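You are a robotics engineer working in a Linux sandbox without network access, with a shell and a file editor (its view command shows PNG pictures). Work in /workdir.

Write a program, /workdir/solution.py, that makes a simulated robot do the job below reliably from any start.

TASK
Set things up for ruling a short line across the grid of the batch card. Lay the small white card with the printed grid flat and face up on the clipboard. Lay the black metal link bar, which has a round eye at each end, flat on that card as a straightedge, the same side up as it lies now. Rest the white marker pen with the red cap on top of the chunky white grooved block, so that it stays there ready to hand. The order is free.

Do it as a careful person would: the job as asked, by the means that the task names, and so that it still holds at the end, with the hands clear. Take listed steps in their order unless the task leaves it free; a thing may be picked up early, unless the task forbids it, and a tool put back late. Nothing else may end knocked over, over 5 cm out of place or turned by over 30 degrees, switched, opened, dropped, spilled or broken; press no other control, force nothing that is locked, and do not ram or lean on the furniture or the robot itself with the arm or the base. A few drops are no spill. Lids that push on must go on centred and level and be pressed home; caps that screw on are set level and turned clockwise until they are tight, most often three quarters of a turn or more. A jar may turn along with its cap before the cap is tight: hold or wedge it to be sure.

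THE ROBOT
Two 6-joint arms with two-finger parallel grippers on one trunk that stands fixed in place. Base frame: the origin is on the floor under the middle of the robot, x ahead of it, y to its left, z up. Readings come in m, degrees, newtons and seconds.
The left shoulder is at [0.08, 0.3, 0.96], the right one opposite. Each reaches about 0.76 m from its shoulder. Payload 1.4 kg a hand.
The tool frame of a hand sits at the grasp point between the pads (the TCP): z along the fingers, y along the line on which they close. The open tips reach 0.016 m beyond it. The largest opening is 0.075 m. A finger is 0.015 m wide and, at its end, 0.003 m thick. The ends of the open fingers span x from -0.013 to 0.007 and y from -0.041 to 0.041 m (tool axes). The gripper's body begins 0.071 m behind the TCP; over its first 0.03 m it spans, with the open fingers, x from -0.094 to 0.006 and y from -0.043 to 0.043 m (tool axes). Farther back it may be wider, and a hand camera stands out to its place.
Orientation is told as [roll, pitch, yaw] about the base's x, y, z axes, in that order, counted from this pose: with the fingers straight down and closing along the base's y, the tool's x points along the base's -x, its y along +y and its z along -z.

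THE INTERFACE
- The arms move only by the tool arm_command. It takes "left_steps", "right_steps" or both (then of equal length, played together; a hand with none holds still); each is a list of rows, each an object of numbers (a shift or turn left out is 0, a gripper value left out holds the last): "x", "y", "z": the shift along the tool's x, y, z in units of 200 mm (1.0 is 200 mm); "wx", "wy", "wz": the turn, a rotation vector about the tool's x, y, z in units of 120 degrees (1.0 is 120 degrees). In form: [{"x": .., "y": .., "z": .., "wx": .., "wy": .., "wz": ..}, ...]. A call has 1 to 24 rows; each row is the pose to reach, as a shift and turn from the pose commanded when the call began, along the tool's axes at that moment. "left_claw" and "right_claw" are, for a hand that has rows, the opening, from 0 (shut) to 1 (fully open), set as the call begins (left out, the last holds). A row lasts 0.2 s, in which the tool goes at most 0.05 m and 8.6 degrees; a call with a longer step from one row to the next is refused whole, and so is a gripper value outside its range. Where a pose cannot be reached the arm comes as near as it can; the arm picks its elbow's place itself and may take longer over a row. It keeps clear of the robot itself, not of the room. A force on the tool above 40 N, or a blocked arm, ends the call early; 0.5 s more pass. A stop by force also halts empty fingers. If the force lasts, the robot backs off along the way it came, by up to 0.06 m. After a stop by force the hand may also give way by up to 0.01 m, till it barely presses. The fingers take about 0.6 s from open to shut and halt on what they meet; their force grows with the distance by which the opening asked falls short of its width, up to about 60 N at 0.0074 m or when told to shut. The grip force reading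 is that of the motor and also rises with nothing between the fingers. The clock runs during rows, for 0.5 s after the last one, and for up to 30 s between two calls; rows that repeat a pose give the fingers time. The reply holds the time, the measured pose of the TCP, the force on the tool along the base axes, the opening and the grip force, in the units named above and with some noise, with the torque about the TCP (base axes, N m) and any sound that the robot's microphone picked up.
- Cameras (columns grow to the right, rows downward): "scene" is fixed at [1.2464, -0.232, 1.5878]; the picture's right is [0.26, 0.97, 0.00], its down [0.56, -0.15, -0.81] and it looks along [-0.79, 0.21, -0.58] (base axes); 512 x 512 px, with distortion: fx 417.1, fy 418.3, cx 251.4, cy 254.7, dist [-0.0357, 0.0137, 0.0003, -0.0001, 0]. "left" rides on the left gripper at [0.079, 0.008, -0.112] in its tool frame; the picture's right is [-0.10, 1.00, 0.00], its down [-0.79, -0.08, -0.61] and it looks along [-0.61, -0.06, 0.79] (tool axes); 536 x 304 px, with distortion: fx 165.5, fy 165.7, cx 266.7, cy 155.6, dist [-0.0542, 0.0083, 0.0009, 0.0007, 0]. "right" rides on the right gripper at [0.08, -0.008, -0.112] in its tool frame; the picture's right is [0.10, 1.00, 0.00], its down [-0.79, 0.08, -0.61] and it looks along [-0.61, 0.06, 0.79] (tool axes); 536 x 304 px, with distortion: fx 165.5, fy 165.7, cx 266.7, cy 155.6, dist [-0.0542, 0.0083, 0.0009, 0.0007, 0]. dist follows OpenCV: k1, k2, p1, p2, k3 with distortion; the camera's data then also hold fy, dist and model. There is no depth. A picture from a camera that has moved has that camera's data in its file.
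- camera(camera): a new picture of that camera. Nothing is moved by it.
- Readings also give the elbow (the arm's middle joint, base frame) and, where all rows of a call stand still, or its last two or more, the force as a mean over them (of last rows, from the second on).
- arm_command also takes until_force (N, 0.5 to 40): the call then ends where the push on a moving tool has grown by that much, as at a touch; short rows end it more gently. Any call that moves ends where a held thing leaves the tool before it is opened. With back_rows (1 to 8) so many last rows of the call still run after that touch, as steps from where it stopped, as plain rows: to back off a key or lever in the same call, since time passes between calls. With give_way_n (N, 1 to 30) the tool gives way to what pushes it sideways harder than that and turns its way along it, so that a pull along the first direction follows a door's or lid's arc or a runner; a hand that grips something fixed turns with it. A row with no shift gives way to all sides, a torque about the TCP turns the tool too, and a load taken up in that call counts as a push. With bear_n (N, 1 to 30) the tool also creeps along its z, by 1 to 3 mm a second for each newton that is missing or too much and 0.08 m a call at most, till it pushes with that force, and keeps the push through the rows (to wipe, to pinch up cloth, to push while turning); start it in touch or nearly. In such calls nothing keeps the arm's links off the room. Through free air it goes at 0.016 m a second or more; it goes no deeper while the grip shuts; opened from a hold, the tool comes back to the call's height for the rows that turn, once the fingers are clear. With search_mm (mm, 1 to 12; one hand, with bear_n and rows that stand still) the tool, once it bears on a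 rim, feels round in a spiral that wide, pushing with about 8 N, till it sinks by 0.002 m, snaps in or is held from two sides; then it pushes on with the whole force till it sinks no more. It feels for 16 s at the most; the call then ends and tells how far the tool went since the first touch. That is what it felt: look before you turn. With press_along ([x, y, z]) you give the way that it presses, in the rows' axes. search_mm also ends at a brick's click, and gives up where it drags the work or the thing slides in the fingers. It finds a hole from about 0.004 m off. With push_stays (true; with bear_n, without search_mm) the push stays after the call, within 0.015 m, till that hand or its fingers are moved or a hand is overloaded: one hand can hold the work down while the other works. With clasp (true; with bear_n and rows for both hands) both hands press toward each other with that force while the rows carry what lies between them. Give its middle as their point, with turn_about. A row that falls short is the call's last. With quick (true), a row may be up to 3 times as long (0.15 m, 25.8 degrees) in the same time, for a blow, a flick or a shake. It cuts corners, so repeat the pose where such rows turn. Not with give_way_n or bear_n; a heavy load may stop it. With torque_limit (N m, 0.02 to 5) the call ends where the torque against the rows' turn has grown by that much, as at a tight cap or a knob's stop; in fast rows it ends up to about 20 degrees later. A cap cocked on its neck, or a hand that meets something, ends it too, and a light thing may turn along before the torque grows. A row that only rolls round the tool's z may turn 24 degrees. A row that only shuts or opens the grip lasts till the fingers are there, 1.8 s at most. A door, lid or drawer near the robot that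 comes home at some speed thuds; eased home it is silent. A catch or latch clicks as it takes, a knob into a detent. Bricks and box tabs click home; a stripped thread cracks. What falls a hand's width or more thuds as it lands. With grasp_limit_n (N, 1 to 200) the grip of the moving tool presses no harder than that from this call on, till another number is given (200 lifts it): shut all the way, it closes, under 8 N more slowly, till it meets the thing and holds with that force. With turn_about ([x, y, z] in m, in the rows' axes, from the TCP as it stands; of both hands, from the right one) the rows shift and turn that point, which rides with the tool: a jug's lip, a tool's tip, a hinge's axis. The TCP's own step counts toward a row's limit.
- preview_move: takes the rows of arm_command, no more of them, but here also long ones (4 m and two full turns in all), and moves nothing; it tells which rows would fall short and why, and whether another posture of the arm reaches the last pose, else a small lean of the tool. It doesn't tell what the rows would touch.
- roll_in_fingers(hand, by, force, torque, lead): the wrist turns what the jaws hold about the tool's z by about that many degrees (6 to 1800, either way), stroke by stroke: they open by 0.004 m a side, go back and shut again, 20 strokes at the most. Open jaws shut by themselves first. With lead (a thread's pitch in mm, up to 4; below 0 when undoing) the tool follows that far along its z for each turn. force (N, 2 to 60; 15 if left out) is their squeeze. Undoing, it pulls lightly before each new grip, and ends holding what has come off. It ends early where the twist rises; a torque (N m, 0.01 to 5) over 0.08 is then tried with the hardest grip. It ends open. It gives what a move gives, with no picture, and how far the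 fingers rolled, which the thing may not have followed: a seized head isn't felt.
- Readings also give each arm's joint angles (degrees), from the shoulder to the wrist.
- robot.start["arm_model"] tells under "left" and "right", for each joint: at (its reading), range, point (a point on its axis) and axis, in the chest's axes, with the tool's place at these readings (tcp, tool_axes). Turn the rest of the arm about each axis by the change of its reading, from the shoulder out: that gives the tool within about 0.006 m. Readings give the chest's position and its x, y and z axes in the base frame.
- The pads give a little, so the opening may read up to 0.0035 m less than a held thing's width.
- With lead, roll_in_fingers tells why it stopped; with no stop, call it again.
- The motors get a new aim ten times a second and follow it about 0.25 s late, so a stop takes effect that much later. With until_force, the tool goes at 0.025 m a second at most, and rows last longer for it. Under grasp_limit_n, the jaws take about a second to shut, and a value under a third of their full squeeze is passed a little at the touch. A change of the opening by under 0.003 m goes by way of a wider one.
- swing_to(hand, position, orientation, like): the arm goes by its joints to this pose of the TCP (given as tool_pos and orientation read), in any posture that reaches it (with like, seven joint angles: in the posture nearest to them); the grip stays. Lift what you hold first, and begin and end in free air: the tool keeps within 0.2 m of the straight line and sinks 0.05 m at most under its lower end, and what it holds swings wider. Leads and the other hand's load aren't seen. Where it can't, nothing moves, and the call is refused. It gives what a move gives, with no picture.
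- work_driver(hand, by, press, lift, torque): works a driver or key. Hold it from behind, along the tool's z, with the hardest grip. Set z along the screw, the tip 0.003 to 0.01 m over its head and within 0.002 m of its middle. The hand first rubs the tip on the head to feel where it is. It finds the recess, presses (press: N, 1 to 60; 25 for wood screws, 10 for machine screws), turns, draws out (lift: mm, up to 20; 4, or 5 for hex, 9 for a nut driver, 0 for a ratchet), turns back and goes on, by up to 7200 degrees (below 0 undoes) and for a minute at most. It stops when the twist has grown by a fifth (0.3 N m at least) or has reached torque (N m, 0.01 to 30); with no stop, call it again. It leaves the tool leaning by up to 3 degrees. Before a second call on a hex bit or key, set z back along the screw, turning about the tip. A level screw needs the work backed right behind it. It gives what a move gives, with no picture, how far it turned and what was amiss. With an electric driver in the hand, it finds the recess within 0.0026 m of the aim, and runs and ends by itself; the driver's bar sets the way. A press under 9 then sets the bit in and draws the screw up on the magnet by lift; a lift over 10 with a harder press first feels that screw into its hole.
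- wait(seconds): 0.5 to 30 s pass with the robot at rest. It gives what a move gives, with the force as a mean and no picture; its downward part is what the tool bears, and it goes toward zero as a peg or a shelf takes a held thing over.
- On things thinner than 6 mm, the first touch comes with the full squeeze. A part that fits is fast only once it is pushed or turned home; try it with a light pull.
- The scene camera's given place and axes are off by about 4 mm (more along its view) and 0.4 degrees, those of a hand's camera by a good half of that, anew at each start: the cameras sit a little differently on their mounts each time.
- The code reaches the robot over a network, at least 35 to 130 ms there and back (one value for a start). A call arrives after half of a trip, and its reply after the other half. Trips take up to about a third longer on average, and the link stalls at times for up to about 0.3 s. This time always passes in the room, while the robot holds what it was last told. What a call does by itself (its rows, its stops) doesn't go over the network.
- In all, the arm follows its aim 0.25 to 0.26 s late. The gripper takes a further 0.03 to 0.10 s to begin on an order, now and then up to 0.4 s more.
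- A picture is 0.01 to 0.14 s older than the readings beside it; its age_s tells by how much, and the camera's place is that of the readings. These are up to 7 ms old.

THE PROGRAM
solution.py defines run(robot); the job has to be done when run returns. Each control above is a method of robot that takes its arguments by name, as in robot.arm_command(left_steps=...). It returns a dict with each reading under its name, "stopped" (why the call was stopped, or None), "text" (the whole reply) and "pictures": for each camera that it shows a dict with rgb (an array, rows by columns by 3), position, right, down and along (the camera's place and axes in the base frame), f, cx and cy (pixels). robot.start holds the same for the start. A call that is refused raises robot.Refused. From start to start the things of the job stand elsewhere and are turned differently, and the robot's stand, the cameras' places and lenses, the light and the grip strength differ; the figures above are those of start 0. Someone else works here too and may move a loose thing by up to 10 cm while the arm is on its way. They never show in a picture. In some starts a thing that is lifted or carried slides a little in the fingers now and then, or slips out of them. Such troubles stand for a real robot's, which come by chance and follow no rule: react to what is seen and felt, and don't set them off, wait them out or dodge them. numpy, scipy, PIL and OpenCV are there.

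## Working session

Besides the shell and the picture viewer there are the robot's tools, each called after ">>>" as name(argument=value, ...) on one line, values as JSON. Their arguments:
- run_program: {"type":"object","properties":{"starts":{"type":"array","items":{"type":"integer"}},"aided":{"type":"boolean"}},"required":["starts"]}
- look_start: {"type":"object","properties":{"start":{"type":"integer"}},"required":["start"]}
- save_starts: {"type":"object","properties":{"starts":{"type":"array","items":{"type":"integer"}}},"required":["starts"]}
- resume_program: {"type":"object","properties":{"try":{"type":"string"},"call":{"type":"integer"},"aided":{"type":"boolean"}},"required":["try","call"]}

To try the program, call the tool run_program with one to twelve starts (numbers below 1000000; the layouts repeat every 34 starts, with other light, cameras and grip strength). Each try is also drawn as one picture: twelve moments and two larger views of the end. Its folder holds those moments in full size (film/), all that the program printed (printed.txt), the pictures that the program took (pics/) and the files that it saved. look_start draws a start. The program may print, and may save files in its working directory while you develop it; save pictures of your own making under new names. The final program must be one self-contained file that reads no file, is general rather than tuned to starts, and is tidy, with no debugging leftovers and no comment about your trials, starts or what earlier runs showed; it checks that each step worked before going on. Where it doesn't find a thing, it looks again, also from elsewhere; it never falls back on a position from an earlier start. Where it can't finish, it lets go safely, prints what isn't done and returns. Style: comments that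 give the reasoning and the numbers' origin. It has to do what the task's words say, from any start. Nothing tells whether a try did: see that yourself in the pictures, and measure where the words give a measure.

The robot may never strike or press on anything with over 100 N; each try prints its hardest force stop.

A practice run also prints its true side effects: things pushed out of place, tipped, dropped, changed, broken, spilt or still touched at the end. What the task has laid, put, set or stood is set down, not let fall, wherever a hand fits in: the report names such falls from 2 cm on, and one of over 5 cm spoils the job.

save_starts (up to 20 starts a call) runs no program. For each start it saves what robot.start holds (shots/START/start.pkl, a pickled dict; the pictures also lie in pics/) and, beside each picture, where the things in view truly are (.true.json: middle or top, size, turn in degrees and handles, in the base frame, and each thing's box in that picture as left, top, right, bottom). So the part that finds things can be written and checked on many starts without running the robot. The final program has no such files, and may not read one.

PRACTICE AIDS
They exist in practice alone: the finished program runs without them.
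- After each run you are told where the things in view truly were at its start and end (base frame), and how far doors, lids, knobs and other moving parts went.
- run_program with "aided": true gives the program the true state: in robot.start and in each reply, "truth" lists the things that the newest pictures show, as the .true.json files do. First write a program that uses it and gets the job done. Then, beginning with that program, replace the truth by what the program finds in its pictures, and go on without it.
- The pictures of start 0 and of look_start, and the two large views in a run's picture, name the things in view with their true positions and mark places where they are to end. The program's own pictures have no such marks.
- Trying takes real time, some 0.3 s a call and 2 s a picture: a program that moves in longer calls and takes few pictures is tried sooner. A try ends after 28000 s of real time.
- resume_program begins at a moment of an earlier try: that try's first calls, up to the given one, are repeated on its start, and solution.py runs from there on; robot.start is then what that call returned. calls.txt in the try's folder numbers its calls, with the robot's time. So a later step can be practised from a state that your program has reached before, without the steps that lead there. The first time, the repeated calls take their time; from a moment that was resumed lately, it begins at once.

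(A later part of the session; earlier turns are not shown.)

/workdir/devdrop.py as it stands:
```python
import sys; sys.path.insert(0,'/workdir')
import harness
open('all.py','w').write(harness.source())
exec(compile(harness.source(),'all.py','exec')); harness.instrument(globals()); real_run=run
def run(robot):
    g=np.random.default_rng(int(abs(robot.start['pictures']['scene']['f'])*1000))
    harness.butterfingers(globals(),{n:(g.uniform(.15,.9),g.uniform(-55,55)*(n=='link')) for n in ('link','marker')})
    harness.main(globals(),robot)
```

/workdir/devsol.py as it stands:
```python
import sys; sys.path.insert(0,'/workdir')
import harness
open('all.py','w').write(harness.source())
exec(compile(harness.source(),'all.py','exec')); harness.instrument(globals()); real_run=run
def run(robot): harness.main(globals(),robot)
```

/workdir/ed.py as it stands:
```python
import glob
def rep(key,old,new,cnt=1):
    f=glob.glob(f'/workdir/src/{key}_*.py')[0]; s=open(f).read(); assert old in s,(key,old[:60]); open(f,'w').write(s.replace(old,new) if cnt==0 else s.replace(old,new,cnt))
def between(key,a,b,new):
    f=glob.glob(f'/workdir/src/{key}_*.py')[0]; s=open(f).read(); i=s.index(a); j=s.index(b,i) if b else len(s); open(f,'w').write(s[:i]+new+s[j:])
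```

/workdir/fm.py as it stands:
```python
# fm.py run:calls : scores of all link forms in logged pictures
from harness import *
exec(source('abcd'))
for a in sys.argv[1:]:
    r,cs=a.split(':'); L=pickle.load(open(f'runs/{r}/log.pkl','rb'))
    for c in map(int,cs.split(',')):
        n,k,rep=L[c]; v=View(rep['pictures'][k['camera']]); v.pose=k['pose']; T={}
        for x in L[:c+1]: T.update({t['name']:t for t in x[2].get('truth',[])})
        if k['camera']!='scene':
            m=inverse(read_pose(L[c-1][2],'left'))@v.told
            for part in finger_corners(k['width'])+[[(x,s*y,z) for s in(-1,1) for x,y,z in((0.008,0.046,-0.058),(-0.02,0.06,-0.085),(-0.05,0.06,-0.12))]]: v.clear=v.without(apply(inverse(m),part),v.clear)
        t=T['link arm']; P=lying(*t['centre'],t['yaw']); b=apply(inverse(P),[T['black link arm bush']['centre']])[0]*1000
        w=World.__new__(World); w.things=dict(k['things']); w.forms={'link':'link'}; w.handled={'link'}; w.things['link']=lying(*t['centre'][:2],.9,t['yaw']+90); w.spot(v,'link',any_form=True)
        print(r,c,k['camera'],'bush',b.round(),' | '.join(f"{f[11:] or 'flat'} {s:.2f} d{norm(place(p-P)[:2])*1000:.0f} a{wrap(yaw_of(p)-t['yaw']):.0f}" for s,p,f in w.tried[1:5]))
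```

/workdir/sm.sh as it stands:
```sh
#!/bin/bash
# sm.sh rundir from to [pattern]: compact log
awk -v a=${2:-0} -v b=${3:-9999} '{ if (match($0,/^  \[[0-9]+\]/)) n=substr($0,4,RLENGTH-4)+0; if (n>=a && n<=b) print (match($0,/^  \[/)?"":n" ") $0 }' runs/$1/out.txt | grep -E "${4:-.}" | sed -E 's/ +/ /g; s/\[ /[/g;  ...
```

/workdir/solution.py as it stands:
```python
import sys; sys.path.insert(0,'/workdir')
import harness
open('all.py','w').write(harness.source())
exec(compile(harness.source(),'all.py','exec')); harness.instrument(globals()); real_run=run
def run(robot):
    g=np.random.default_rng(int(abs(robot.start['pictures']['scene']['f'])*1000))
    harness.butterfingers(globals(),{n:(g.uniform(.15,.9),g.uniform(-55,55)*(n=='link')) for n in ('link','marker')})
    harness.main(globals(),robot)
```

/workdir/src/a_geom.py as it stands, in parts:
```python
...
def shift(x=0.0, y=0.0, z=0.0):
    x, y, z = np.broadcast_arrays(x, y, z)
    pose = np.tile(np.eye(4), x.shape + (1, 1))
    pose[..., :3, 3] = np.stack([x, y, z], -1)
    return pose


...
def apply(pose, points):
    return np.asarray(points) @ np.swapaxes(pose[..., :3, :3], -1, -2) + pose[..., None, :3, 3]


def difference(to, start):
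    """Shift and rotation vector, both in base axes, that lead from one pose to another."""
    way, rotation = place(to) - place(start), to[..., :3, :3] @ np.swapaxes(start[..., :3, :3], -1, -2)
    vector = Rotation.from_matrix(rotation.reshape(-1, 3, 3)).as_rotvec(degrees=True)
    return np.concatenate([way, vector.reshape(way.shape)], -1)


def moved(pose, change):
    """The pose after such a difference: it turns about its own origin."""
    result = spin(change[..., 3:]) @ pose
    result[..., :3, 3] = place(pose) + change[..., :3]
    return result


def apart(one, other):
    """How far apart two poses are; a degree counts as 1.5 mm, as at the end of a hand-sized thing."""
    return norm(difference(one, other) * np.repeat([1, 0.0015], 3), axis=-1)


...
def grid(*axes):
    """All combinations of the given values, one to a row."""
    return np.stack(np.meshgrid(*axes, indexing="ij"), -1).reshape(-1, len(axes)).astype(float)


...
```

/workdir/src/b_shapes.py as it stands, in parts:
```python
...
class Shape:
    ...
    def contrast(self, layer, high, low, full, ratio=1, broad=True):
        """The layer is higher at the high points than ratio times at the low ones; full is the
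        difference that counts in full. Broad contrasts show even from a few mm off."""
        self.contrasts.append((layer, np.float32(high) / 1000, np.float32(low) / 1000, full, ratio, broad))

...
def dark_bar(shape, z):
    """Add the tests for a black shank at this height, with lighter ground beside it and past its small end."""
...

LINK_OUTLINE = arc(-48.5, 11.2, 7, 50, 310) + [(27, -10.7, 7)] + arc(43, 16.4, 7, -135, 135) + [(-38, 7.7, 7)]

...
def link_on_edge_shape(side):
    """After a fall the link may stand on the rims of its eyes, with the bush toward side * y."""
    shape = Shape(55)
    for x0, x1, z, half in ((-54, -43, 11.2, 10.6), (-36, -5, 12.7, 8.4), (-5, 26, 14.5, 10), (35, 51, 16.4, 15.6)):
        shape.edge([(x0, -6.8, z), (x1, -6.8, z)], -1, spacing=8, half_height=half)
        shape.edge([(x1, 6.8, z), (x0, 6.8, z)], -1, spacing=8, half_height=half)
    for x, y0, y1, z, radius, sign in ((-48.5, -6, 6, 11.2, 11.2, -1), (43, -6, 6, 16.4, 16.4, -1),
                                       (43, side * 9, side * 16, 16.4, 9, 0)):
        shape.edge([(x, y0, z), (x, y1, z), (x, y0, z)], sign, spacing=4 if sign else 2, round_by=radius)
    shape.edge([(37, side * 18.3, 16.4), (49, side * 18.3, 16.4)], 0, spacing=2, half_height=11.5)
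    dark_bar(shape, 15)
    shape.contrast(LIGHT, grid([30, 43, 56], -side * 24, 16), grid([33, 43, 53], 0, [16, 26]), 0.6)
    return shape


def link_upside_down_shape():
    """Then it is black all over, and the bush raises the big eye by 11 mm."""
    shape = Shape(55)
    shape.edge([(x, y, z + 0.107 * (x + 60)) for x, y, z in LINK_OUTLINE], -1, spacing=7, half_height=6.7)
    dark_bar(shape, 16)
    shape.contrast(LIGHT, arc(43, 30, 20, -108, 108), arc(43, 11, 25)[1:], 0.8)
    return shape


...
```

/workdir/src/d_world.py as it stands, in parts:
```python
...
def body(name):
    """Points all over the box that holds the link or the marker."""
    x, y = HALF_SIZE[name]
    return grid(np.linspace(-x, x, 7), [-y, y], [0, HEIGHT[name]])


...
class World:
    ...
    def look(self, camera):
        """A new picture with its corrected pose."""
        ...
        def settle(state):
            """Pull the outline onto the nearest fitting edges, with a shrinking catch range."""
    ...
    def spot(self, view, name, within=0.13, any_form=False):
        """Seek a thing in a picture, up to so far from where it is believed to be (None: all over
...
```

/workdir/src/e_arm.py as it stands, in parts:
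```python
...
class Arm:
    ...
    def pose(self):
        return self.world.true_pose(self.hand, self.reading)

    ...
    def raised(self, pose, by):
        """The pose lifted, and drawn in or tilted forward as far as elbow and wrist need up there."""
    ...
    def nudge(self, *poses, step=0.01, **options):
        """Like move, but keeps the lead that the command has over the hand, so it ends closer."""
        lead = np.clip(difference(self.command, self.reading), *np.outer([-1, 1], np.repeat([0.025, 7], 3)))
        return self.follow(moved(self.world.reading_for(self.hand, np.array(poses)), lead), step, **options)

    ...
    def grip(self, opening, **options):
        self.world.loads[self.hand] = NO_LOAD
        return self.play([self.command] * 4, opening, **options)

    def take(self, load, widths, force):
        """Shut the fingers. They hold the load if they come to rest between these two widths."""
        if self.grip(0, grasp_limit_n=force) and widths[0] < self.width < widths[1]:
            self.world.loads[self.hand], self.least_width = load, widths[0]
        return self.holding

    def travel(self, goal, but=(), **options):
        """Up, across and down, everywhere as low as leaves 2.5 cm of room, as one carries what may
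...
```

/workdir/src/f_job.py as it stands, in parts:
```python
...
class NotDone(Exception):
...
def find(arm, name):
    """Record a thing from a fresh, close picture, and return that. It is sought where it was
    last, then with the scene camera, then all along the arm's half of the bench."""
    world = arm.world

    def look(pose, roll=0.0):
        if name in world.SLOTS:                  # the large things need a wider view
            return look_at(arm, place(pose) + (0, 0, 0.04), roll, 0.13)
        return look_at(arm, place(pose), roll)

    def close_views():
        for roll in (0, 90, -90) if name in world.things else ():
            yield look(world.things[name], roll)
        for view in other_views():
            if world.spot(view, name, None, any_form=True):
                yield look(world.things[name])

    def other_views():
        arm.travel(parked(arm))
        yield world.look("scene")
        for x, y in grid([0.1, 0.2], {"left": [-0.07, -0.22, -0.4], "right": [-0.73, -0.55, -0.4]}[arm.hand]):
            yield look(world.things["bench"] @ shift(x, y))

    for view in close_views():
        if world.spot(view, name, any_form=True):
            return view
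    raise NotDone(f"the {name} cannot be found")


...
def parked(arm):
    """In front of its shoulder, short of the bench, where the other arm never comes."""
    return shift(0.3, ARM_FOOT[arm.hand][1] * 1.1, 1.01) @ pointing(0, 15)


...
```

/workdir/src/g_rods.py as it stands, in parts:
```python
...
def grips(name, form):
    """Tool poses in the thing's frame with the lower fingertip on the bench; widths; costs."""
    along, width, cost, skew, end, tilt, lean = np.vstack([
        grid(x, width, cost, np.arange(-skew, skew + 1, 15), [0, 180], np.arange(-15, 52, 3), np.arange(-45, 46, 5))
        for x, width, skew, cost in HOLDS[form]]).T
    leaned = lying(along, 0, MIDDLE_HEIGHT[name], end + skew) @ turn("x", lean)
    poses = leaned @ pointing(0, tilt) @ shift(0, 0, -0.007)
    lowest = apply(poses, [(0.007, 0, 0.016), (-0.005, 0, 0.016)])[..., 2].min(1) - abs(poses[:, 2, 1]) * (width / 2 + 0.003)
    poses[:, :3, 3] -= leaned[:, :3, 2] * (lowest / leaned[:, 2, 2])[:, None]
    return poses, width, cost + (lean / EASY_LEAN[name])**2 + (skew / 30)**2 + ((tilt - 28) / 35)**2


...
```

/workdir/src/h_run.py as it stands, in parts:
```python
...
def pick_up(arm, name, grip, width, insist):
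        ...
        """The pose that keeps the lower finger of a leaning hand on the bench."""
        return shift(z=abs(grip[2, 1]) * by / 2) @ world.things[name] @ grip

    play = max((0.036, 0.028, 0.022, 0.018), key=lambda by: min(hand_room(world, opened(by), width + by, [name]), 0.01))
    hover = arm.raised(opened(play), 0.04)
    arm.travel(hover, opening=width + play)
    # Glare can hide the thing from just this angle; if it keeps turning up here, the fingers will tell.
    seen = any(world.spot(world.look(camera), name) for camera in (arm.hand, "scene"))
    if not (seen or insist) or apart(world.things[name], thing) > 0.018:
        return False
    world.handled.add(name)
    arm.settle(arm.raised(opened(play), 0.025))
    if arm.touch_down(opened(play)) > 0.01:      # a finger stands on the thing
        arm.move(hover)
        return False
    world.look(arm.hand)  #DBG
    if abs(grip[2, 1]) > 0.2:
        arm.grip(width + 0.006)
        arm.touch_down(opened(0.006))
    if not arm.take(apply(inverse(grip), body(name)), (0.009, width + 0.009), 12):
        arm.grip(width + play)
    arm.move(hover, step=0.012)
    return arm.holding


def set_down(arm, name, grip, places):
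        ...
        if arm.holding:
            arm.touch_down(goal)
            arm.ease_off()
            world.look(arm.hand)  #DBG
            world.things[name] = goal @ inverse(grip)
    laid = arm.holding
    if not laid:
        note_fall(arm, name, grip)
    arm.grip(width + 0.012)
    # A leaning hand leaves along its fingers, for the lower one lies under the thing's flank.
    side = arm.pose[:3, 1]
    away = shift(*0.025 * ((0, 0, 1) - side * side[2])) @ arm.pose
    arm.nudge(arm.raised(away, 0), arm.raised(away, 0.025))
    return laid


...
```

```bash
cd /workdir && ./sm.sh 027_start28 195 330 'pick |TEST|TRUE link|NOT|stop|thud| NO |take|set_down/(grip|nudge)' | grep -v touch_down | head -70; echo; ./sm.sh 027_start33 60 330 'pick |TEST|TRUE link|NOT|stop|thud| NO |take' | grep -v touch_down | head -40
```

```text
195 TRUE link=[0.558, -0.029, 0.921] y151 t173
195 pick link, bush down 0 final_places [15 -0 17] 0 36.0
206 TRUE link=[0.56, -0.031, 0.921] y152 t173
 [207] 381s pick_up/take/grip n4 [544 -19 921] lead [-4 4 -15] 2 F [-3 2 2] w 31 9 
212 TRUE link=[0.561, -0.033, 0.921] y152 t173
212 pick link, bush down 0 final_places [15 -0 17] 0 36.0
223 TRUE link=[0.563, -0.035, 0.921] y152 t173
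 [224] 410s pick_up/take/grip n4 [547 -25 922] lead [-6 3 -14] 2 F [5 -2 3] w 30 13 
229 TRUE link=[0.561, -0.039, 0.921] y154 t173
229 pick link, bush down 0 final_places [15 -0 17] 0 36.0
240 TRUE link=[0.563, -0.041, 0.921] y154 t173
 [241] 440s pick_up/take/grip n4 [548 -32 922] lead [-5 2 -15] 2 F [2 -1 4] w 30 14 
246 pick link, bush down 0 final_places [16 -0 16] 0 39.0
258 TRUE link=[0.566, -0.043, 0.921] y154 t173
 [259] 470s pick_up/take/grip n4 [551 -33 922] lead [-8 3 -14] 2 F [-2 0 0] w 30 12 
264 TRUE link=[0.565, -0.045, 0.921] y155 t173
264 pick link, bush down 0 final_places [16 -0 16] 0 39.0
275 TRUE link=[0.567, -0.047, 0.921] y155 t173
 [276] 499s pick_up/take/grip n4 [551 -38 922] lead [-6 3 -14] 2 F [-2 2 1] w 31 8 
281 TRUE link=[0.567, -0.052, 0.921] y157 t173
281 pick link, bush down 0 final_places [16 -0 16] 0 39.0
292 TRUE link=[0.569, -0.053, 0.921] y157 t173
 [293] 529s pick_up/take/grip n4 [551 -46 923] lead [-7 2 -15] 2 F [2 -2 3] w 31 10 
299 TRUE link=[0.568, -0.053, 0.921] y158 t173
302 pick marker 5 final_places [11 -7 21] -30 21.0
 [318] 571s pick_up/take/grip n4 [662 275 920] lead [-2 -0 -14] 1 F [-5 -1 0] w 16 12 
322 TEST DROP
 [323] 583s set_down/grip n4 [590 251 1020] lead [-1 -0 7] 0 F [0 1 -2] w 28 0 
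 [324] 586s set_down/nudge n10 [568 260 1062] lead [-3 -0 8] 0 F [3 0 0] w 28 0 
327 pick marker 1 final_places [12 -1 19] -10 24.0

87 pick marker 1 final_places [-19 0 17] -5 45.0
93 pick marker 5 final_places [-30 5 20] -25 36.0
 [111] 187s pick_up/take/grip n4 [600 311 921] lead [-2 1 -14] 1 F [-2 0 3] w 16 14 
 [114] 193s travel/move n3 [595 304 1015] lead [1 -0 -2] 1 F [3 -1 2] w 50 0 heard: thud
115 TEST DROP
120 pick marker 5 final_places [-30 5 20] -25 36.0
 [136] 228s pick_up/take/grip n4 [599 298 919] lead [-1 -0 -12] 1 F [-1 -1 3] w 16 7 
159 pick link 7 final_places [3 3 18] 15 51.0
 [175] 288s pick_up/take/grip n4 [703 381 917] lead [-2 0 -14] 2 F [-5 0 0] w 20 13 
180 TEST DROP
185 TRUE link=[0.696, 0.385, 0.907] y139 t0
185 pick link 13 final_places [49 3 15] 0 51.0
 [197] 327s pick_up/take/grip n4 [654 417 912] lead [-5 3 -16] 2 F [2 1 4] w 32 14 
 [198] 331s pick_up/move n10 [654 421 954] lead [0 0 0] 0 F [4 2 1] w 13 0 stopped in row 10 (left hand): the held thing left the tool; the commanded pose is now the measured one heard: thud stopped in row 10 (left hand)
201 TRUE link=[0.569, 0.701, 0.007] y-62 t0
201 spot link, bush down NO 0.63 [649 272 900] 7 err [80 -428] 69
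204 spot link, bush left NO 0.59 [658 419 900] 1 err [89 -281] 63
208 spot link, bush right NO 0.57 [675 419 900] 44 err [106 -281] 106
213 pick link, bush down 64077 final_places [58 11 24] 45 51.0
217 spot block NO 0.47 [616 183 900] -162 err [-79 -20] -162
224 NOT DONE: the link is not on the card: it lies where the hand cannot get at it.
```

```bash
cd /workdir && cat > e.py <<'E'
from ed import *
# tipped links are gripped higher
rep('g','''    poses[:, :3, 3] -= leaned[:, :3, 2] * (lowest / leaned[:, 2, 2])[:, None]
''','''    poses[:, :3, 3] -= leaned[:, :3, 2] * (lowest / leaned[:, 2, 2])[:, None]
''')
rep('h','''    if not arm.take(apply(inverse(grip), body(name)), (0.009, width + 0.009), 12):
''','''    if world.forms[name] in TIPPING:             # the fingertips must not end up under it
        arm.settle(shift(z=0.009) @ arm.pose, 0.003)
    # Some ten times the weight, and more where that has a lever to turn the thing in the fingers.
    force = 12 + 400 * abs(apply(grip, [(0, 0, 0.007)])[0, 0])
    if not arm.take(apply(inverse(grip), body(name)), (0.009, width + 0.009), force):
''')
between('h','    arm.grip(width + 0.012)\n','    return laid','''    arm.grip(width + 0.013)
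    # The lower finger of a leaning hand lies under the thing's flank, so the hand leaves along
    # its fingers, and level where the thing has to tip over after them.
    side = arm.pose[:3, 1]
    way = (0, 0, 1) - side * side[2]
    if laid and world.forms[name] in TIPPING and places is final_places:
        way *= (2, 2, 0.3)
    away = shift(*0.025 * way) @ arm.pose
    arm.nudge(arm.raised(away, 0), arm.raised(away, 0.025))
''')
# tipped shapes
rep('b','''    dark_bar(shape, 15)
''','''    dark_bar(shape, 15)
    free_ends(shape)
''')
rep('b','''    dark_bar(shape, 16)
''','''    dark_bar(shape, 16)
    free_ends(shape)
''')
rep('b','''LINK_OUTLINE =''','''def free_ends(shape):
    """Add the tests that tell a link without its pale bush from a stretch of a long dark border."""
    for ground, eye in (((73, 0, 16), (50, 0, 16)), ((-70, 0, 11), (-52, 0, 11))):
        shape.contrast(LIGHT, [ground], [eye], 0.6)


LINK_OUTLINE =''')
between('f','    def close_views():','    for view in close_views():','''    def close_views():
        if name in world.things:
            yield look(world.things[name])
        if world.spot(world.look("scene"), name, None, any_form=True):
            yield look(world.things[name])
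        for roll in (90, -90) if name in world.things else ():
            yield look(world.things[name], roll)
        for view in other_views():
            if world.spot(view, name, None, any_form=True):
                yield look(world.things[name])

    def other_views():
        arm.travel(parked(arm))
        yield world.look("scene")
        for x, y in grid([0.1, 0.2], {"left": [-0.07, -0.22, -0.4], "right": [-0.73, -0.55, -0.4]}[arm.hand]):
            yield look(world.things["bench"] @ shift(x, y))

''')
E
python fm.py 025_start15:1,4,23,26,29,32,34,37,52,55,58,61,63 027_start28:109,112,116,133,164,195,212 > v/before.txt; python e.py; python fm.py 025_start15:1,4,23,26,29,32,34,37,52,55,58,61,63 027_start28:109,112,116,133,164,195,212 >v/after.txt; cat v/before.txt v/after.txt;  ./sm.sh 027_start26 60 330 'pick |TEST|TRUE link|NOT|stop|thud|spot link' | head -30
```

```text
025_start15 1 scene bush [43. -0. 13.] flat 0.76 d4 a-3 | left 0.70 d7 a-179 | right 0.69 d7 a-178 | down 0.69 d39 a-6
025_start15 4 left bush [43. -0. 13.] flat 0.88 d1 a-1 | left 0.63 d4 a176 | right 0.69 d7 a3 | down 0.74 d7 a-2
025_start15 23 left bush [43. 13.  2.] flat 0.64 d26 a-177 | left 0.75 d9 a-3 | right 0.73 d5 a-1 | down 0.71 d11 a-6
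025_start15 26 left bush [43. 13.  2.] flat 0.61 d23 a17 | left 0.75 d2 a1 | right 0.74 d2 a2 | down 0.79 d2 a-1
025_start15 29 left bush [43. 13.  2.] flat 0.62 d16 a5 | left 0.80 d6 a1 | right 0.76 d7 a1 | down 0.71 d10 a-4
025_start15 32 left bush [43. 13.  2.] flat 0.60 d24 a-175 | left 0.82 d6 a1 | right 0.76 d7 a-0 | down 0.68 d12 a-5
025_start15 34 scene bush [43. 13.  2.] flat 0.67 d9 a1 | left 0.77 d2 a-5 | right 0.74 d2 a2 | down 0.81 d2 a-3
025_start15 37 left bush [43. 13.  2.] flat 0.61 d21 a-179 | left 0.77 d5 a0 | right 0.72 d2 a-1 | down 0.69 d12 a-5
025_start15 52 left bush [45.  1. -8.] flat 0.64 d20 a173 | left 0.74 d4 a-1 | right 0.71 d2 a3 | down 0.85 d4 a1
025_start15 55 left bush [45.  1. -8.] flat 0.62 d24 a0 | left 0.77 d3 a6 | right 0.79 d2 a4 | down 0.91 d3 a0
025_start15 58 left bush [45.  1. -8.] flat 0.66 d24 a180 | left 0.73 d81 a147 | right 0.74 d82 a147 | down 0.88 d4 a1
025_start15 61 left bush [45.  1. -8.] flat 0.63 d14 a-176 | left 0.74 d6 a-1 | right 0.76 d6 a1 | down 0.87 d8 a-1
025_start15 63 scene bush [45.  1. -8.] flat 0.72 d11 a-174 | left 0.76 d3 a3 | right 0.80 d3 a5 | down 0.93 d2 a1
027_start28 109 left bush [45.  0. -7.] flat 0.58 d135 a-92 | left 0.69 d137 a-89 | right 0.67 d135 a84 | down 0.61 d136 a82
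027_start28 112 left bush [45.  0. -7.] flat 0.60 d13 a13 | left 0.64 d10 a-175 | right 0.62 d33 a-5 | down 0.65 d8 a-175
027_start28 116 left bush [45.  0. -7.] flat 0.58 d92 a177 | left 0.65 d76 a1 | right 0.64 d75 a180 | down 0.77 d5 a-0
027_start28 133 left bush [44.  0. -7.] flat 0.59 d23 a-162 | left 0.60 d18 a-157 | right 0.57 d105 a89 | down 0.67 d18 a-152
027_start28 164 left bush [45.  0. -7.] flat 0.66 d19 a10 | left 0.70 d9 a3 | right 0.71 d8 a5 | down 0.86 d7 a3
027_start28 195 left bush [44.  1. -7.] flat 0.62 d32 a-176 | left 0.70 d18 a-0 | right 0.72 d6 a-0 | down 0.80 d8 a1
027_start28 212 left bush [45.  0. -7.] flat 0.60 d30 a-169 | left 0.68 d21 a-6 | right 0.69 d3 a10 | down 0.83 d6 a-1
025_start15 1 scene bush [43. -0. 13.] flat 0.76 d4 a-3 | left 0.60 d6 a-179 | right 0.58 d5 a-178 | down 0.60 d8 a-176
025_start15 4 left bush [43. -0. 13.] flat 0.88 d1 a-1 | left 0.63 d4 a-178 | right 0.64 d10 a2 | down 0.72 d7 a-5
025_start15 23 left bush [43. 13.  2.] flat 0.64 d26 a-177 | left 0.75 d5 a-1 | right 0.74 d10 a1 | down 0.73 d12 a-6
025_start15 26 left bush [43. 13.  2.] flat 0.61 d23 a17 | left 0.76 d2 a1 | right 0.75 d2 a1 | down 0.80 d2 a-1
025_start15 29 left bush [43. 13.  2.] flat 0.62 d16 a5 | left 0.80 d6 a1 | right 0.76 d7 a1 | down 0.73 d10 a-4
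025_start15 32 left bush [43. 13.  2.] flat 0.60 d24 a-175 | left 0.74 d14 a0 | right 0.71 d13 a0 | down 0.67 d15 a-2
025_start15 34 scene bush [43. 13.  2.] flat 0.67 d9 a1 | left 0.77 d3 a-4 | right 0.75 d3 a2 | down 0.82 d2 a-3
025_start15 37 left bush [43. 13.  2.] flat 0.61 d21 a-179 | left 0.76 d6 a0 | right 0.74 d8 a-1 | down 0.69 d14 a-4
025_start15 52 left bush [45.  1. -8.] flat 0.64 d20 a173 | left 0.68 d14 a-5 | right 0.71 d2 a3 | down 0.82 d1 a2
025_start15 55 left bush [45.  1. -8.] flat 0.62 d24 a0 | left 0.77 d3 a6 | right 0.79 d2 a3 | down 0.91 d3 a0
025_start15 58 left bush [45.  1. -8.] flat 0.66 d24 a180 | left 0.69 d1 a4 | right 0.73 d2 a4 | down 0.78 d3 a5
025_start15 61 left bush [45.  1. -8.] flat 0.63 d14 a-176 | left 0.73 d4 a-3 | right 0.72 d8 a-2 | down 0.87 d8 a-1
025_start15 63 scene bush [45.  1. -8.] flat 0.72 d11 a-174 | left 0.79 d3 a0 | right 0.80 d3 a5 | down 0.93 d2 a1
027_start28 109 left bush [45.  0. -7.] flat 0.58 d135 a-92 | left 0.62 d136 a-88 | right 0.58 d137 a-90 | down 0.56 d136 a75
027_start28 112 left bush [45.  0. -7.] flat 0.60 d13 a13 | left 0.57 d10 a-175 | right 0.53 d34 a-6 | down 0.62 d6 a-8
027_start28 116 left bush [45.  0. -7.] flat 0.58 d92 a177 | left 0.62 d6 a-1 | right 0.64 d3 a4 | down 0.81 d5 a0
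027_start28 133 left bush [44.  0. -7.] flat 0.59 d23 a-162 | left 0.56 d17 a-161 | right 0.58 d5 a10 | down 0.65 d4 a1
027_start28 164 left bush [45.  0. -7.] flat 0.66 d19 a10 | left 0.67 d7 a10 | right 0.69 d9 a12 | down 0.80 d6 a1
027_start28 195 left bush [44.  1. -7.] flat 0.62 d32 a-176 | left 0.71 d12 a1 | right 0.70 d5 a-0 | down 0.79 d9 a1
027_start28 212 left bush [45.  0. -7.] flat 0.60 d30 a-169 | left 0.66 d7 a2 | right 0.68 d12 a2 | down 0.83 d6 a-1
87 pick marker 0 final_places [7 -0 16] 0 45.0
 [103] 174s travel/move n3 [630 293 1004] lead [1 -3 -2] 0 F [1 0 0] w 50 0 heard: thud
104 TEST DROP
109 pick marker 0 final_places [7 -0 16] 0 45.0
148 spot link ok 0.81 [652 386 900] -0 err [0 0] -1
148 pick link 0 final_places [2 0 16] 0 45.0
151 spot link ok 0.68 [650 386 900] -1 err [-1 0] -2
165 TEST DROP
170 TRUE link=[0.517, 0.081, 0.912] y-71 t6
170 spot link, bush down NO 0.55 [596 267 900] 6 err [79 186] 77 tilt 6 z 0.912
173 spot link, bush right NO 0.68 [639 194 958] -176 err [122 113] -105 tilt 6 z 0.912
177 spot link, bush down ok 0.71 [671 134 904] -175 err [154 53] -104 tilt 6 z 0.912
177 pick link, bush down 18 final_places [17 -0 16] 0 45.0
180 spot link, bush down NO 0.53 [571 182 958] -144 err [54 101] -73 tilt 6 z 0.912
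181 spot link, bush down NO 0.58 [742 158 958] -176 err [225 77] -105 tilt 6 z 0.912
184 spot link, bush down NO 0.59 [669 148 958] -147 err [152 67] -76 tilt 6 z 0.912
187 spot link, bush left NO 0.65 [579 162 958] 3 err [62 81] 74 tilt 6 z 0.912
191 spot link, bush down ok 0.69 [669 128 904] -174 err [152 47] -103 tilt 6 z 0.912
191 pick link, bush down 16 final_places [17 -0 16] 0 45.0
194 spot link, bush down NO 0.55 [658 132 904] -174 err [141 51] -103 tilt 6 z 0.912
195 spot link, bush down NO 0.64 [743 162 958] -176 err [226 81] -105 tilt 6 z 0.912
208 TRUE link=[0.514, 0.08, 0.913] y-70 t5
208 spot link, bush left NO 0.56 [680 84 904] 68 err [166 4] 138 tilt 5 z 0.913
211 spot link, bush left NO 0.65 [577 160 958] 4 err [63 80] 74 tilt 5 z 0.913
215 spot link, bush down ok 0.67 [664 129 904] -173 err [150 49] -103 tilt 5 z 0.913
215 pick link, bush down 16 final_places [17 -0 16] 0 45.0
218 spot link, bush down NO 0.50 [658 132 904] -174 err [144 52] -104 tilt 5 z 0.913
219 spot link, bush down NO 0.65 [738 164 958] -173 err [224 84] -103 tilt 5 z 0.913
227 TRUE link=[0.514, 0.08, 0.912] y-70 t6
233 TRUE link=[0.512, 0.079, 0.912] y-69 t5
```

```bash
cd /workdir && python fm.py 027_start26:170,173,177,180,181,195,208,219,227 ; python ov.py 027_start26:170,177,181,208; cat ov.py
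```

```text
027_start26 170 left bush [43. -2. 14.] flat 0.45 d64 a-121 | left 0.50 d20 a178 | right 0.49 d18 a-1 | down 0.43 d36 a-176
027_start26 173 left bush [43. -2. 14.] flat 0.30 d63 a-99 | left 0.33 d148 a165 | right 0.34 d129 a158 | down 0.32 d139 a-175
027_start26 177 left bush [43. -2. 14.] flat 0.46 d118 a63 | left 0.53 d132 a67 | right 0.49 d127 a67 | down 0.59 d156 a-105
027_start26 180 left bush [43. -2. 14.] flat 0.51 d92 a-120 | left 0.46 d127 a69 | right 0.49 d127 a68 | down 0.45 d65 a-101
027_start26 181 scene bush [43. -2. 14.] flat 0.51 d6 a177 | left 0.53 d53 a91 | right 0.52 d45 a-61 | down 0.50 d9 a12
027_start26 195 scene bush [43. -2. 14.] flat 0.56 d6 a178 | left 0.62 d54 a-77 | right 0.62 d54 a-77 | down 0.58 d53 a-79
027_start26 208 left bush [42. -1. 13.] flat 0.49 d35 a163 | left 0.46 d137 a76 | right 0.44 d77 a-107 | down 0.46 d79 a-111
027_start26 219 scene bush [42. -1. 13.] flat 0.55 d5 a176 | left 0.61 d53 a-78 | right 0.61 d53 a-78 | down 0.56 d51 a-77
027_start26 227 left bush [42. -1. 14.] flat 0.47 d48 a-121 | left 0.43 d125 a15 | right 0.42 d126 a116 | down 0.42 d57 a-100
# ov.py run:call[:name] ... : pictures with the registered landmarks (green), finds (yellow) and truth (magenta)
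import os
from harness import *
exec(source('abcd'))
from u import save,tile
ims=[]; C={}; K=float(os.environ.get('K',1))
for a in sys.argv[1:]:
    r,cs=a.split(':'); L=C.setdefault(r,pickle.load(open(f'runs/{r}/log.pkl','rb')))
    for c in cs.split(','):
        n,k,rep=L[int(c)]; p=rep['pictures'][k['camera']]; v=View(p); im=cv2.resize(np.asarray(p['rgb']),None,fx=K,fy=K,interpolation=cv2.INTER_CUBIC)
        def dr(name,pose,col):
            for q in v.outline(SHAPES[name].edges,inverse(k['pose'])@pose)[0]: cv2.circle(im,tuple(np.int32((q+.5)*K).tolist()),1,col,-1)
        if not os.environ.get('RAW'):
            for m in('bench','clipboard','block'):
                if m in k['things']: dr(m,k['things'][m],(0,255,0))
            for m,sc,P in k['finds']: dr(m,P,(255,255,0))
        if k['camera']!='scene': im=np.ascontiguousarray(im[::-1,::-1])
        else: im=cv2.resize(im[int(200*K):int(440*K),:int(460*K)],(int(536*K),int(304*K)))
        cv2.putText(im,f'{r}:{c}',(3,14),0,.5,(255,255,0),1); ims.append(im)
save('v/a.png',tile(ims,int(os.environ.get('W',3))))
```

View /workdir/v/a.png

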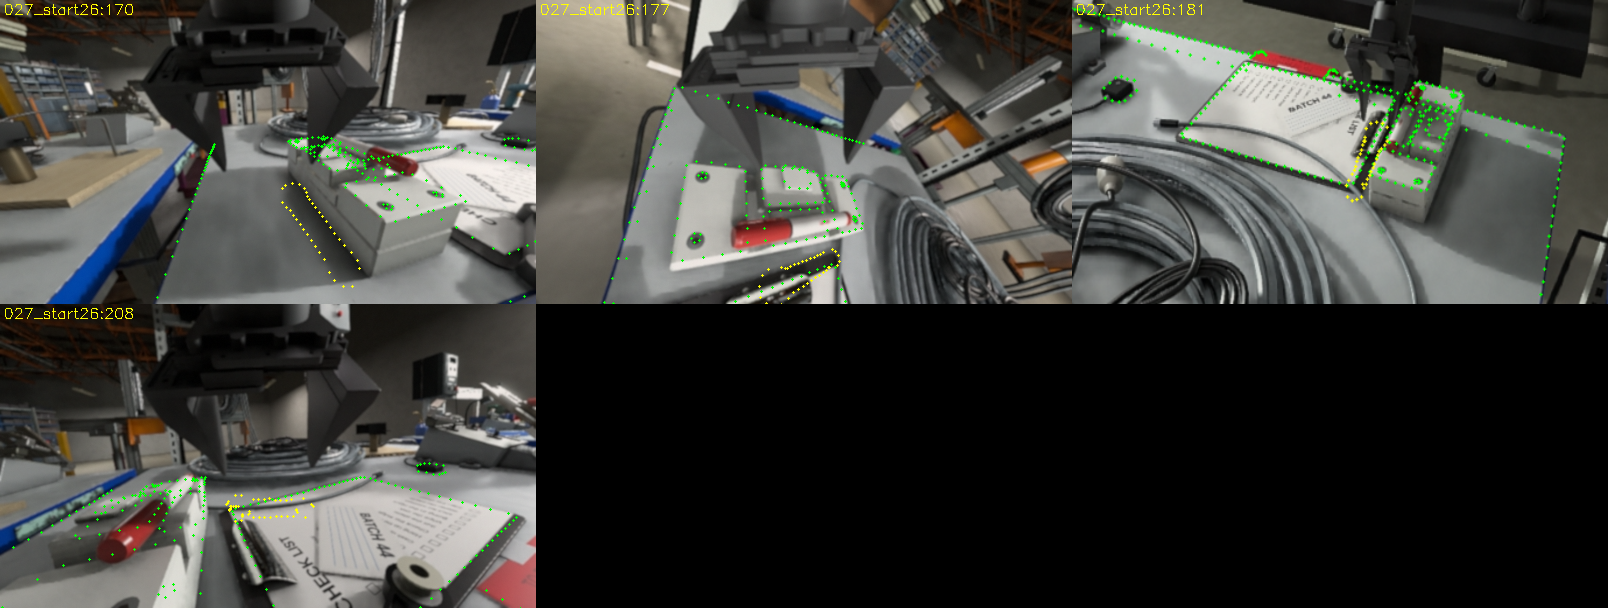

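```bash
cd /workdir && cat > e.py <<'E'
from ed import *
rep('h','''    if not (seen or insist) or apart(world.things[name], thing) > 0.018:
        return False
''','''    change = apart(world.things[name], thing)
    if not (seen or insist) or change > 0.018:
        return False
    if change < 0.008:                           # that is noise, and the mean of two looks has less
        world.things[name] = moved(thing, difference(world.things[name], thing) / 2)
''')
E
python e.py; cp devdrop.py solution.py
```

```text
(no output)
```

>>> run_program(starts=[26,28,33], aided=true)

```text
start 26: the program ran to its end; ended at 461 s after 209 calls; force stops 0; side effects: link on the floor; link was dropped, not set down; picture: runs/028_start26/film.png
truly, at the start (base frame, m): index card middle [0.601, -0.288, 0.901], turned 102.0 degrees; clipboard middle [0.636, -0.013, 0.91], turned 2.0 degrees; link arm middle [0.652, 0.386, 0.907], turned 1.0 degrees; marker pen middle [0.638, 0.298, 0.909], turned 177.0 degrees; white nest block middle [0.645, 0.204, 0.935], turned 0.0 degrees; red tag middle [0.493, -0.095, 0.879], turned 0.0 degrees; black link arm bush middle [0.695, 0.387, 0.92], slid to 0.0 (shut 0.0, open 0.01); near fixture clamp middle [0.587, -0.537, 1.013], turned to 31.0 degrees (shut 0.0, open 95.0); round sensor connector middle [0.735, -0.195, 0.907], turned 9.0 degrees; near fixture swing stop middle [0.72, -0.413, 1.043], turned to -90.0 degrees (shut -90.0, open 0.0); sensor lead middle [0.781, -0.5, 0.931]; thin grey lead middle [0.794, 0.115, 0.906]
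truly, at the end (base frame, m): index card middle [0.609, 0.012, 0.906], turned 143.0 degrees; clipboard middle [0.634, -0.014, 0.91], turned 2.0 degrees; link arm middle [0.395, -0.026, 0.007], turned 50.0 degrees; marker pen middle [0.644, 0.182, 0.969], turned -177.0 degrees; white nest block middle [0.645, 0.204, 0.935], turned 0.0 degrees; red tag middle [0.493, -0.095, 0.879], turned 0.0 degrees; near fixture clamp middle [0.587, -0.537, 1.013], turned to 31.0 degrees (shut 0.0, open 95.0); near fixture swing stop middle [0.72, -0.413, 1.043], turned to -90.0 degrees (shut -90.0, open 0.0)
truly, parts that move: black link arm bush slides from 0 (shut) to 10 (open) mm: 0 at the start, 0 to 0 on the way, 0 at the end; near fixture clamp turns from 0 (shut) to 95 (open) degrees: 31 at the start, 31 to 31 on the way, 31 at the end; near fixture swing stop turns from -90 (shut) to 0 (open) degrees: -90 at the start, -90 to -90 on the way, -90 at the end

start 28: the program ran to its end; ended at 620 s after 258 calls; force stops 0; side effects: link tipped; picture: runs/028_start28/film.png
truly, at the start (base frame, m): index card middle [0.548, -0.361, 0.901], turned 172.0 degrees; clipboard middle [0.586, -0.063, 0.91], turned 2.0 degrees; link arm middle [0.527, 0.315, 0.907], turned 152.0 degrees; marker pen middle [0.67, 0.275, 0.909], turned -138.0 degrees; white nest block middle [0.595, 0.154, 0.935], turned 0.0 degrees; black link arm bush middle [0.489, 0.336, 0.92], slid to 0.0 (shut 0.0, open 0.01); near fixture clamp middle [0.537, -0.587, 1.013], turned to 31.0 degrees (shut 0.0, open 95.0); near fixture swing stop middle [0.67, -0.463, 1.043], turned to -90.0 degrees (shut -90.0, open 0.0); red tag middle [0.443, -0.145, 0.879], turned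 0.0 degrees; sensor lead middle [0.731, -0.55, 0.931]; thin grey lead middle [0.744, 0.065, 0.906]; round sensor connector middle [0.685, -0.245, 0.907], turned 9.0 degrees
truly, at the end (base frame, m): index card middle [0.558, -0.041, 0.906], turned 153.0 degrees; clipboard middle [0.585, -0.062, 0.91], turned 2.0 degrees; link arm middle [0.555, 0.07, 0.926], turned 166.0 degrees; marker pen middle [0.555, 0.132, 0.968], turned -179.0 degrees; white nest block middle [0.595, 0.154, 0.935], turned 0.0 degrees; red tag middle [0.443, -0.145, 0.879], turned 0.0 degrees; black link arm bush middle [0.513, 0.081, 0.913], slid to 0.0 (shut 0.0, open 0.01); near fixture clamp middle [0.537, -0.587, 1.013], turned to 31.0 degrees (shut 0.0, open 95.0); near fixture swing stop middle [0.67, -0.463, 1.043], turned to -90.0 degrees (shut -90.0, open 0.0); round sensor connector middle [0.682, -0.248, 0.907], turned 7.0 degrees
truly, parts that move: black link arm bush slides from 0 (shut) to 10 (open) mm: 0 at the start, 0 to 0 on the way, 0 at the end; near fixture clamp turns from 0 (shut) to 95 (open) degrees: 31 at the start, 31 to 31 on the way, 31 at the end; near fixture swing stop turns from -90 (shut) to 0 (open) degrees: -90 at the start, -90 to -90 on the way, -90 at the end

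start 33: the program ran to its end; ended at 446 s after 252 calls; force stops 0; side effects: none; picture: runs/028_start33/film.png
truly, at the start (base frame, m): index card middle [0.633, -0.254, 0.901], turned -177.0 degrees; clipboard middle [0.686, -0.013, 0.91], turned 2.0 degrees; link arm middle [0.711, 0.375, 0.907], turned 146.0 degrees; marker pen middle [0.585, 0.332, 0.909], turned 74.0 degrees; white nest block middle [0.695, 0.204, 0.935], turned 0.0 degrees; red tag middle [0.543, -0.095, 0.879], turned 0.0 degrees; black link arm bush middle [0.675, 0.399, 0.92], slid to 0.0 (shut 0.0, open 0.01); near fixture clamp middle [0.637, -0.537, 1.013], turned to 31.0 degrees (shut 0.0, open 95.0); round sensor connector middle [0.785, -0.195, 0.907], turned 9.0 degrees; near fixture swing stop middle [0.77, -0.413, 1.043], turned to -90.0 degrees (shut -90.0, open 0.0)
truly, at the end (base frame, m): index card middle [0.665, 0.016, 0.906], turned 169.0 degrees; clipboard middle [0.684, -0.013, 0.91], turned 2.0 degrees; link arm middle [0.667, 0.016, 0.914], turned 162.0 degrees; marker pen middle [0.676, 0.18, 0.968], turned 0.0 degrees; white nest block middle [0.695, 0.204, 0.935], turned 0.0 degrees; red tag middle [0.543, -0.095, 0.879], turned 0.0 degrees; near fixture clamp middle [0.637, -0.537, 1.013], turned to 31.0 degrees (shut 0.0, open 95.0); black link arm bush middle [0.626, 0.029, 0.927], slid to 0.0 (shut 0.0, open 0.01)
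truly, parts that move: black link arm bush slides from 0 (shut) to 10 (open) mm: 0 at the start, 0 to 0 on the way, 0 at the end; near fixture clamp turns from 0 (shut) to 95 (open) degrees: 31 at the start, 31 to 31 on the way, 31 at the end; near fixture swing stop turns from -90 (shut) to 0 (open) degrees: -90 at the start, -90 to -90 on the way, -90 at the end
```

```bash
cd /workdir && ./sm.sh 028_start26 140 180 | grep -v touch_down | tail -32; echo;  ./sm.sh 028_start28 100 230 'pick |TEST|TRUE link|NOT|stop|thud|spot link|take|set_down/(grip|nudge)|settle' | head -60
```

```text
 [148] 249s settle/nudge n3 [653 387 940] lead [0 -3 -4] 0 F [3 0 2] w 56 0 
 [154] look left fit 0.28
 [155] 260s pick_up/take/grip n4 [655 390 915] lead [-3 -4 -13] 2 F [-3 1 1] w 20 13 
 [156] 262s pick_up/move n9 [650 389 955] lead [3 -1 1] 0 F [-8 -2 -2] w 20 13 
 [157] 264s travel/move n7 [625 241 1022] lead [-2 -0 7] 0 F [4 -1 0] w 20 13 
 [158] 267s travel/move n8 [620 240 1049] lead [1 -0 -0] 0 F [2 0 1] w 20 13 
 [159] 268s travel/move n3 [621 241 1049] lead [0 -0 -0] 0 F [3 0 1] w 50 0 
 [160] 272s travel/move n3 [621 239 1048] lead [0 0 0] 0 F [-4 -1 -2] w 0 2 heard: thud, thud, thud
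160 TEST DROP
 [161] 274s set_down/grip n4 [621 239 1048] lead [0 1 0] 0 F [0 1 -1] w 33 0 
 [162] 277s set_down/nudge n10 [591 255 1080] lead [-3 0 6] 1 F [7 2 3] w 33 0 
 [163] 280s travel/move n11 [599 311 995] lead [-1 -1 4] 0 F [-7 0 -4] w 74 0 
 [165] look left fit 0.51
165 TRUE card=[0.609, 0.012, 0.906] y143 t0
165 TRUE link=[0.395, -0.026, 0.007] y50 t0
165 TRUE marker=[0.644, 0.182, 0.969] y-177 t18
165 spot link, bush down NO 0.59 [596 268 900] 6 err [201 294] -44
 [166] look scene fit 0.62
166 spot link, bush left NO 0.69 [664 195 958] -178
 [167] 300s travel/move n16 [598 231 1024] lead [-0 -2 5] 0 F [8 -2 3] w 74 0 
 [169] look left fit 0.50
169 spot link, bush down NO 0.67 [643 201 958] -178
 [171] 312s travel/move n27 [617 227 1022] lead [-0 1 7] 1 F [5 0 2] w 74 0 
 [173] look left fit 0.48
173 spot link, bush left NO 0.64 [633 194 958] 9
 [174] 321s travel/move n16 [303 329 1010] lead [-3 0 -0] 0 F [1 0 0] w 74 0 
 [175] look scene fit 0.63
175 spot link, bush left NO 0.69 [664 195 958] -178
 [176] 335s travel/move n11 [556 338 1002] lead [4 -0 -2] 0 F [-2 2 -1] w 74 0 
 [178] look left fit 0.58
178 spot link, bush down NO 0.58 [600 265 900] 4
 [179] 352s travel/move n7 [541 189 1033] lead [0 -0 -3] 0 F [-7 3 -5] w 74 0 

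102 spot link ok 0.81 [529 318 900] 152 err [2 3] 0
 [103] 182s settle/nudge n3 [520 324 944] lead [0 -0 0] 0 F [3 0 2] w 56 0 
 [110] 193s pick_up/take/grip n4 [523 323 915] lead [-2 0 -14] 1 F [-3 0 5] w 19 13 
115 TEST DROP
 [116] 208s set_down/grip n4 [547 113 1031] lead [-0 0 -0] 0 F [-2 0 0] w 33 0 
 [117] 211s set_down/nudge n12 [530 130 1068] lead [-3 0 7] 0 F [8 -1 5] w 33 0 
120 TRUE link=[0.555, 0.07, 0.926] y166 t180
120 spot link, bush left NO 0.63 [435 3 900] 95 err [-119 -66] -71 tilt 180 z 0.926
121 spot link, bush down ok 0.79 [598 98 958] -5 err [43 28] -171 tilt 180 z 0.926
124 spot link, bush down NO 0.56 [692 126 958] 44 err [137 56] -122 tilt 180 z 0.926
127 spot link, bush down NO 0.63 [542 100 958] 166 err [-12 30] -0 tilt 180 z 0.926
131 spot link, bush left NO 0.65 [630 88 904] -180 err [75 18] 14 tilt 180 z 0.926
133 spot link, bush down ok 0.82 [603 98 958] -6 err [48 28] -172 tilt 180 z 0.926
136 spot link NO 0.65 [526 105 958] 179 err [-28 35] 13 tilt 180 z 0.926
139 spot link, bush left NO 0.62 [660 292 900] -141 err [105 222] 53 tilt 180 z 0.926
142 spot link, bush down NO 0.70 [501 104 958] 166 err [-53 34] 0 tilt 180 z 0.926
145 spot link, bush down NO 0.57 [546 -494 900] 132 err [-8 -564] -34 tilt 180 z 0.926
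148 spot link, bush left NO 0.65 [660 293 900] -143 err [105 223] 51 tilt 180 z 0.926
151 spot link NO 0.61 [522 125 958] 167 err [-32 55] 1 tilt 180 z 0.926
154 spot link, bush left NO 0.64 [564 -470 900] -133 err [9 -540] 61 tilt 180 z 0.926
161 pick marker 7 final_places [35 -7 21] -30 18.0
 [165] 394s settle/nudge n5 [642 261 957] lead [2 2 -5] 0 F [-6 -1 -1] w 53 0 
 [166] 395s settle/nudge n1 [647 261 953] lead [0 1 -3] 0 F [-14 -2 -4] w 53 0 
 [178] 410s pick_up/take/grip n4 [645 261 920] lead [-3 -3 -14] 1 F [2 0 3] w 17 24 
182 TEST DROP
 [183] 420s set_down/grip n4 [571 214 1024] lead [-0 -2 2] 0 F [5 0 2] w 30 0 
 [184] 423s set_down/nudge n10 [547 224 1065] lead [-2 -0 4] 0 F [5 -1 3] w 30 0 
187 pick marker 3 final_places [36 -0 17] 0 27.0
 [191] 435s settle/nudge n3 [561 249 942] lead [0 0 -1] 0 F [2 0 1] w 55 0 
 [198] 444s pick_up/take/grip n4 [562 251 917] lead [-2 -1 -14] 1 F [-2 1 5] w 18 23 
 [204] 454s settle/nudge n1 [520 134 997] lead [2 1 5] 1 F [4 -2 2] w 18 23 
 [212] 464s set_down/grip n4 [525 133 977] lead [0 0 -1] 0 F [-1 -1 -1] w 31 0 
 [213] 466s set_down/nudge n9 [525 134 1026] lead [0 -0 -2] 0 F [-11 4 -5] w 31 0 
223 spot link NO 0.63 [533 103 958] -178 err [-21 33] 16 tilt 180 z 0.926
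224 spot link, bush down ok 0.82 [600 98 958] -4 err [45 28] -170 tilt 180 z 0.926
227 spot link, bush down NO 0.56 [711 144 958] -161 err [156 74] 33 tilt 180 z 0.926
230 spot link, bush left NO 0.63 [563 143 958] 180 err [8 73] 14 tilt 180 z 0.926
```

```bash
cd /workdir && cp devsol.py solution.py
```

```text
(no output)
```

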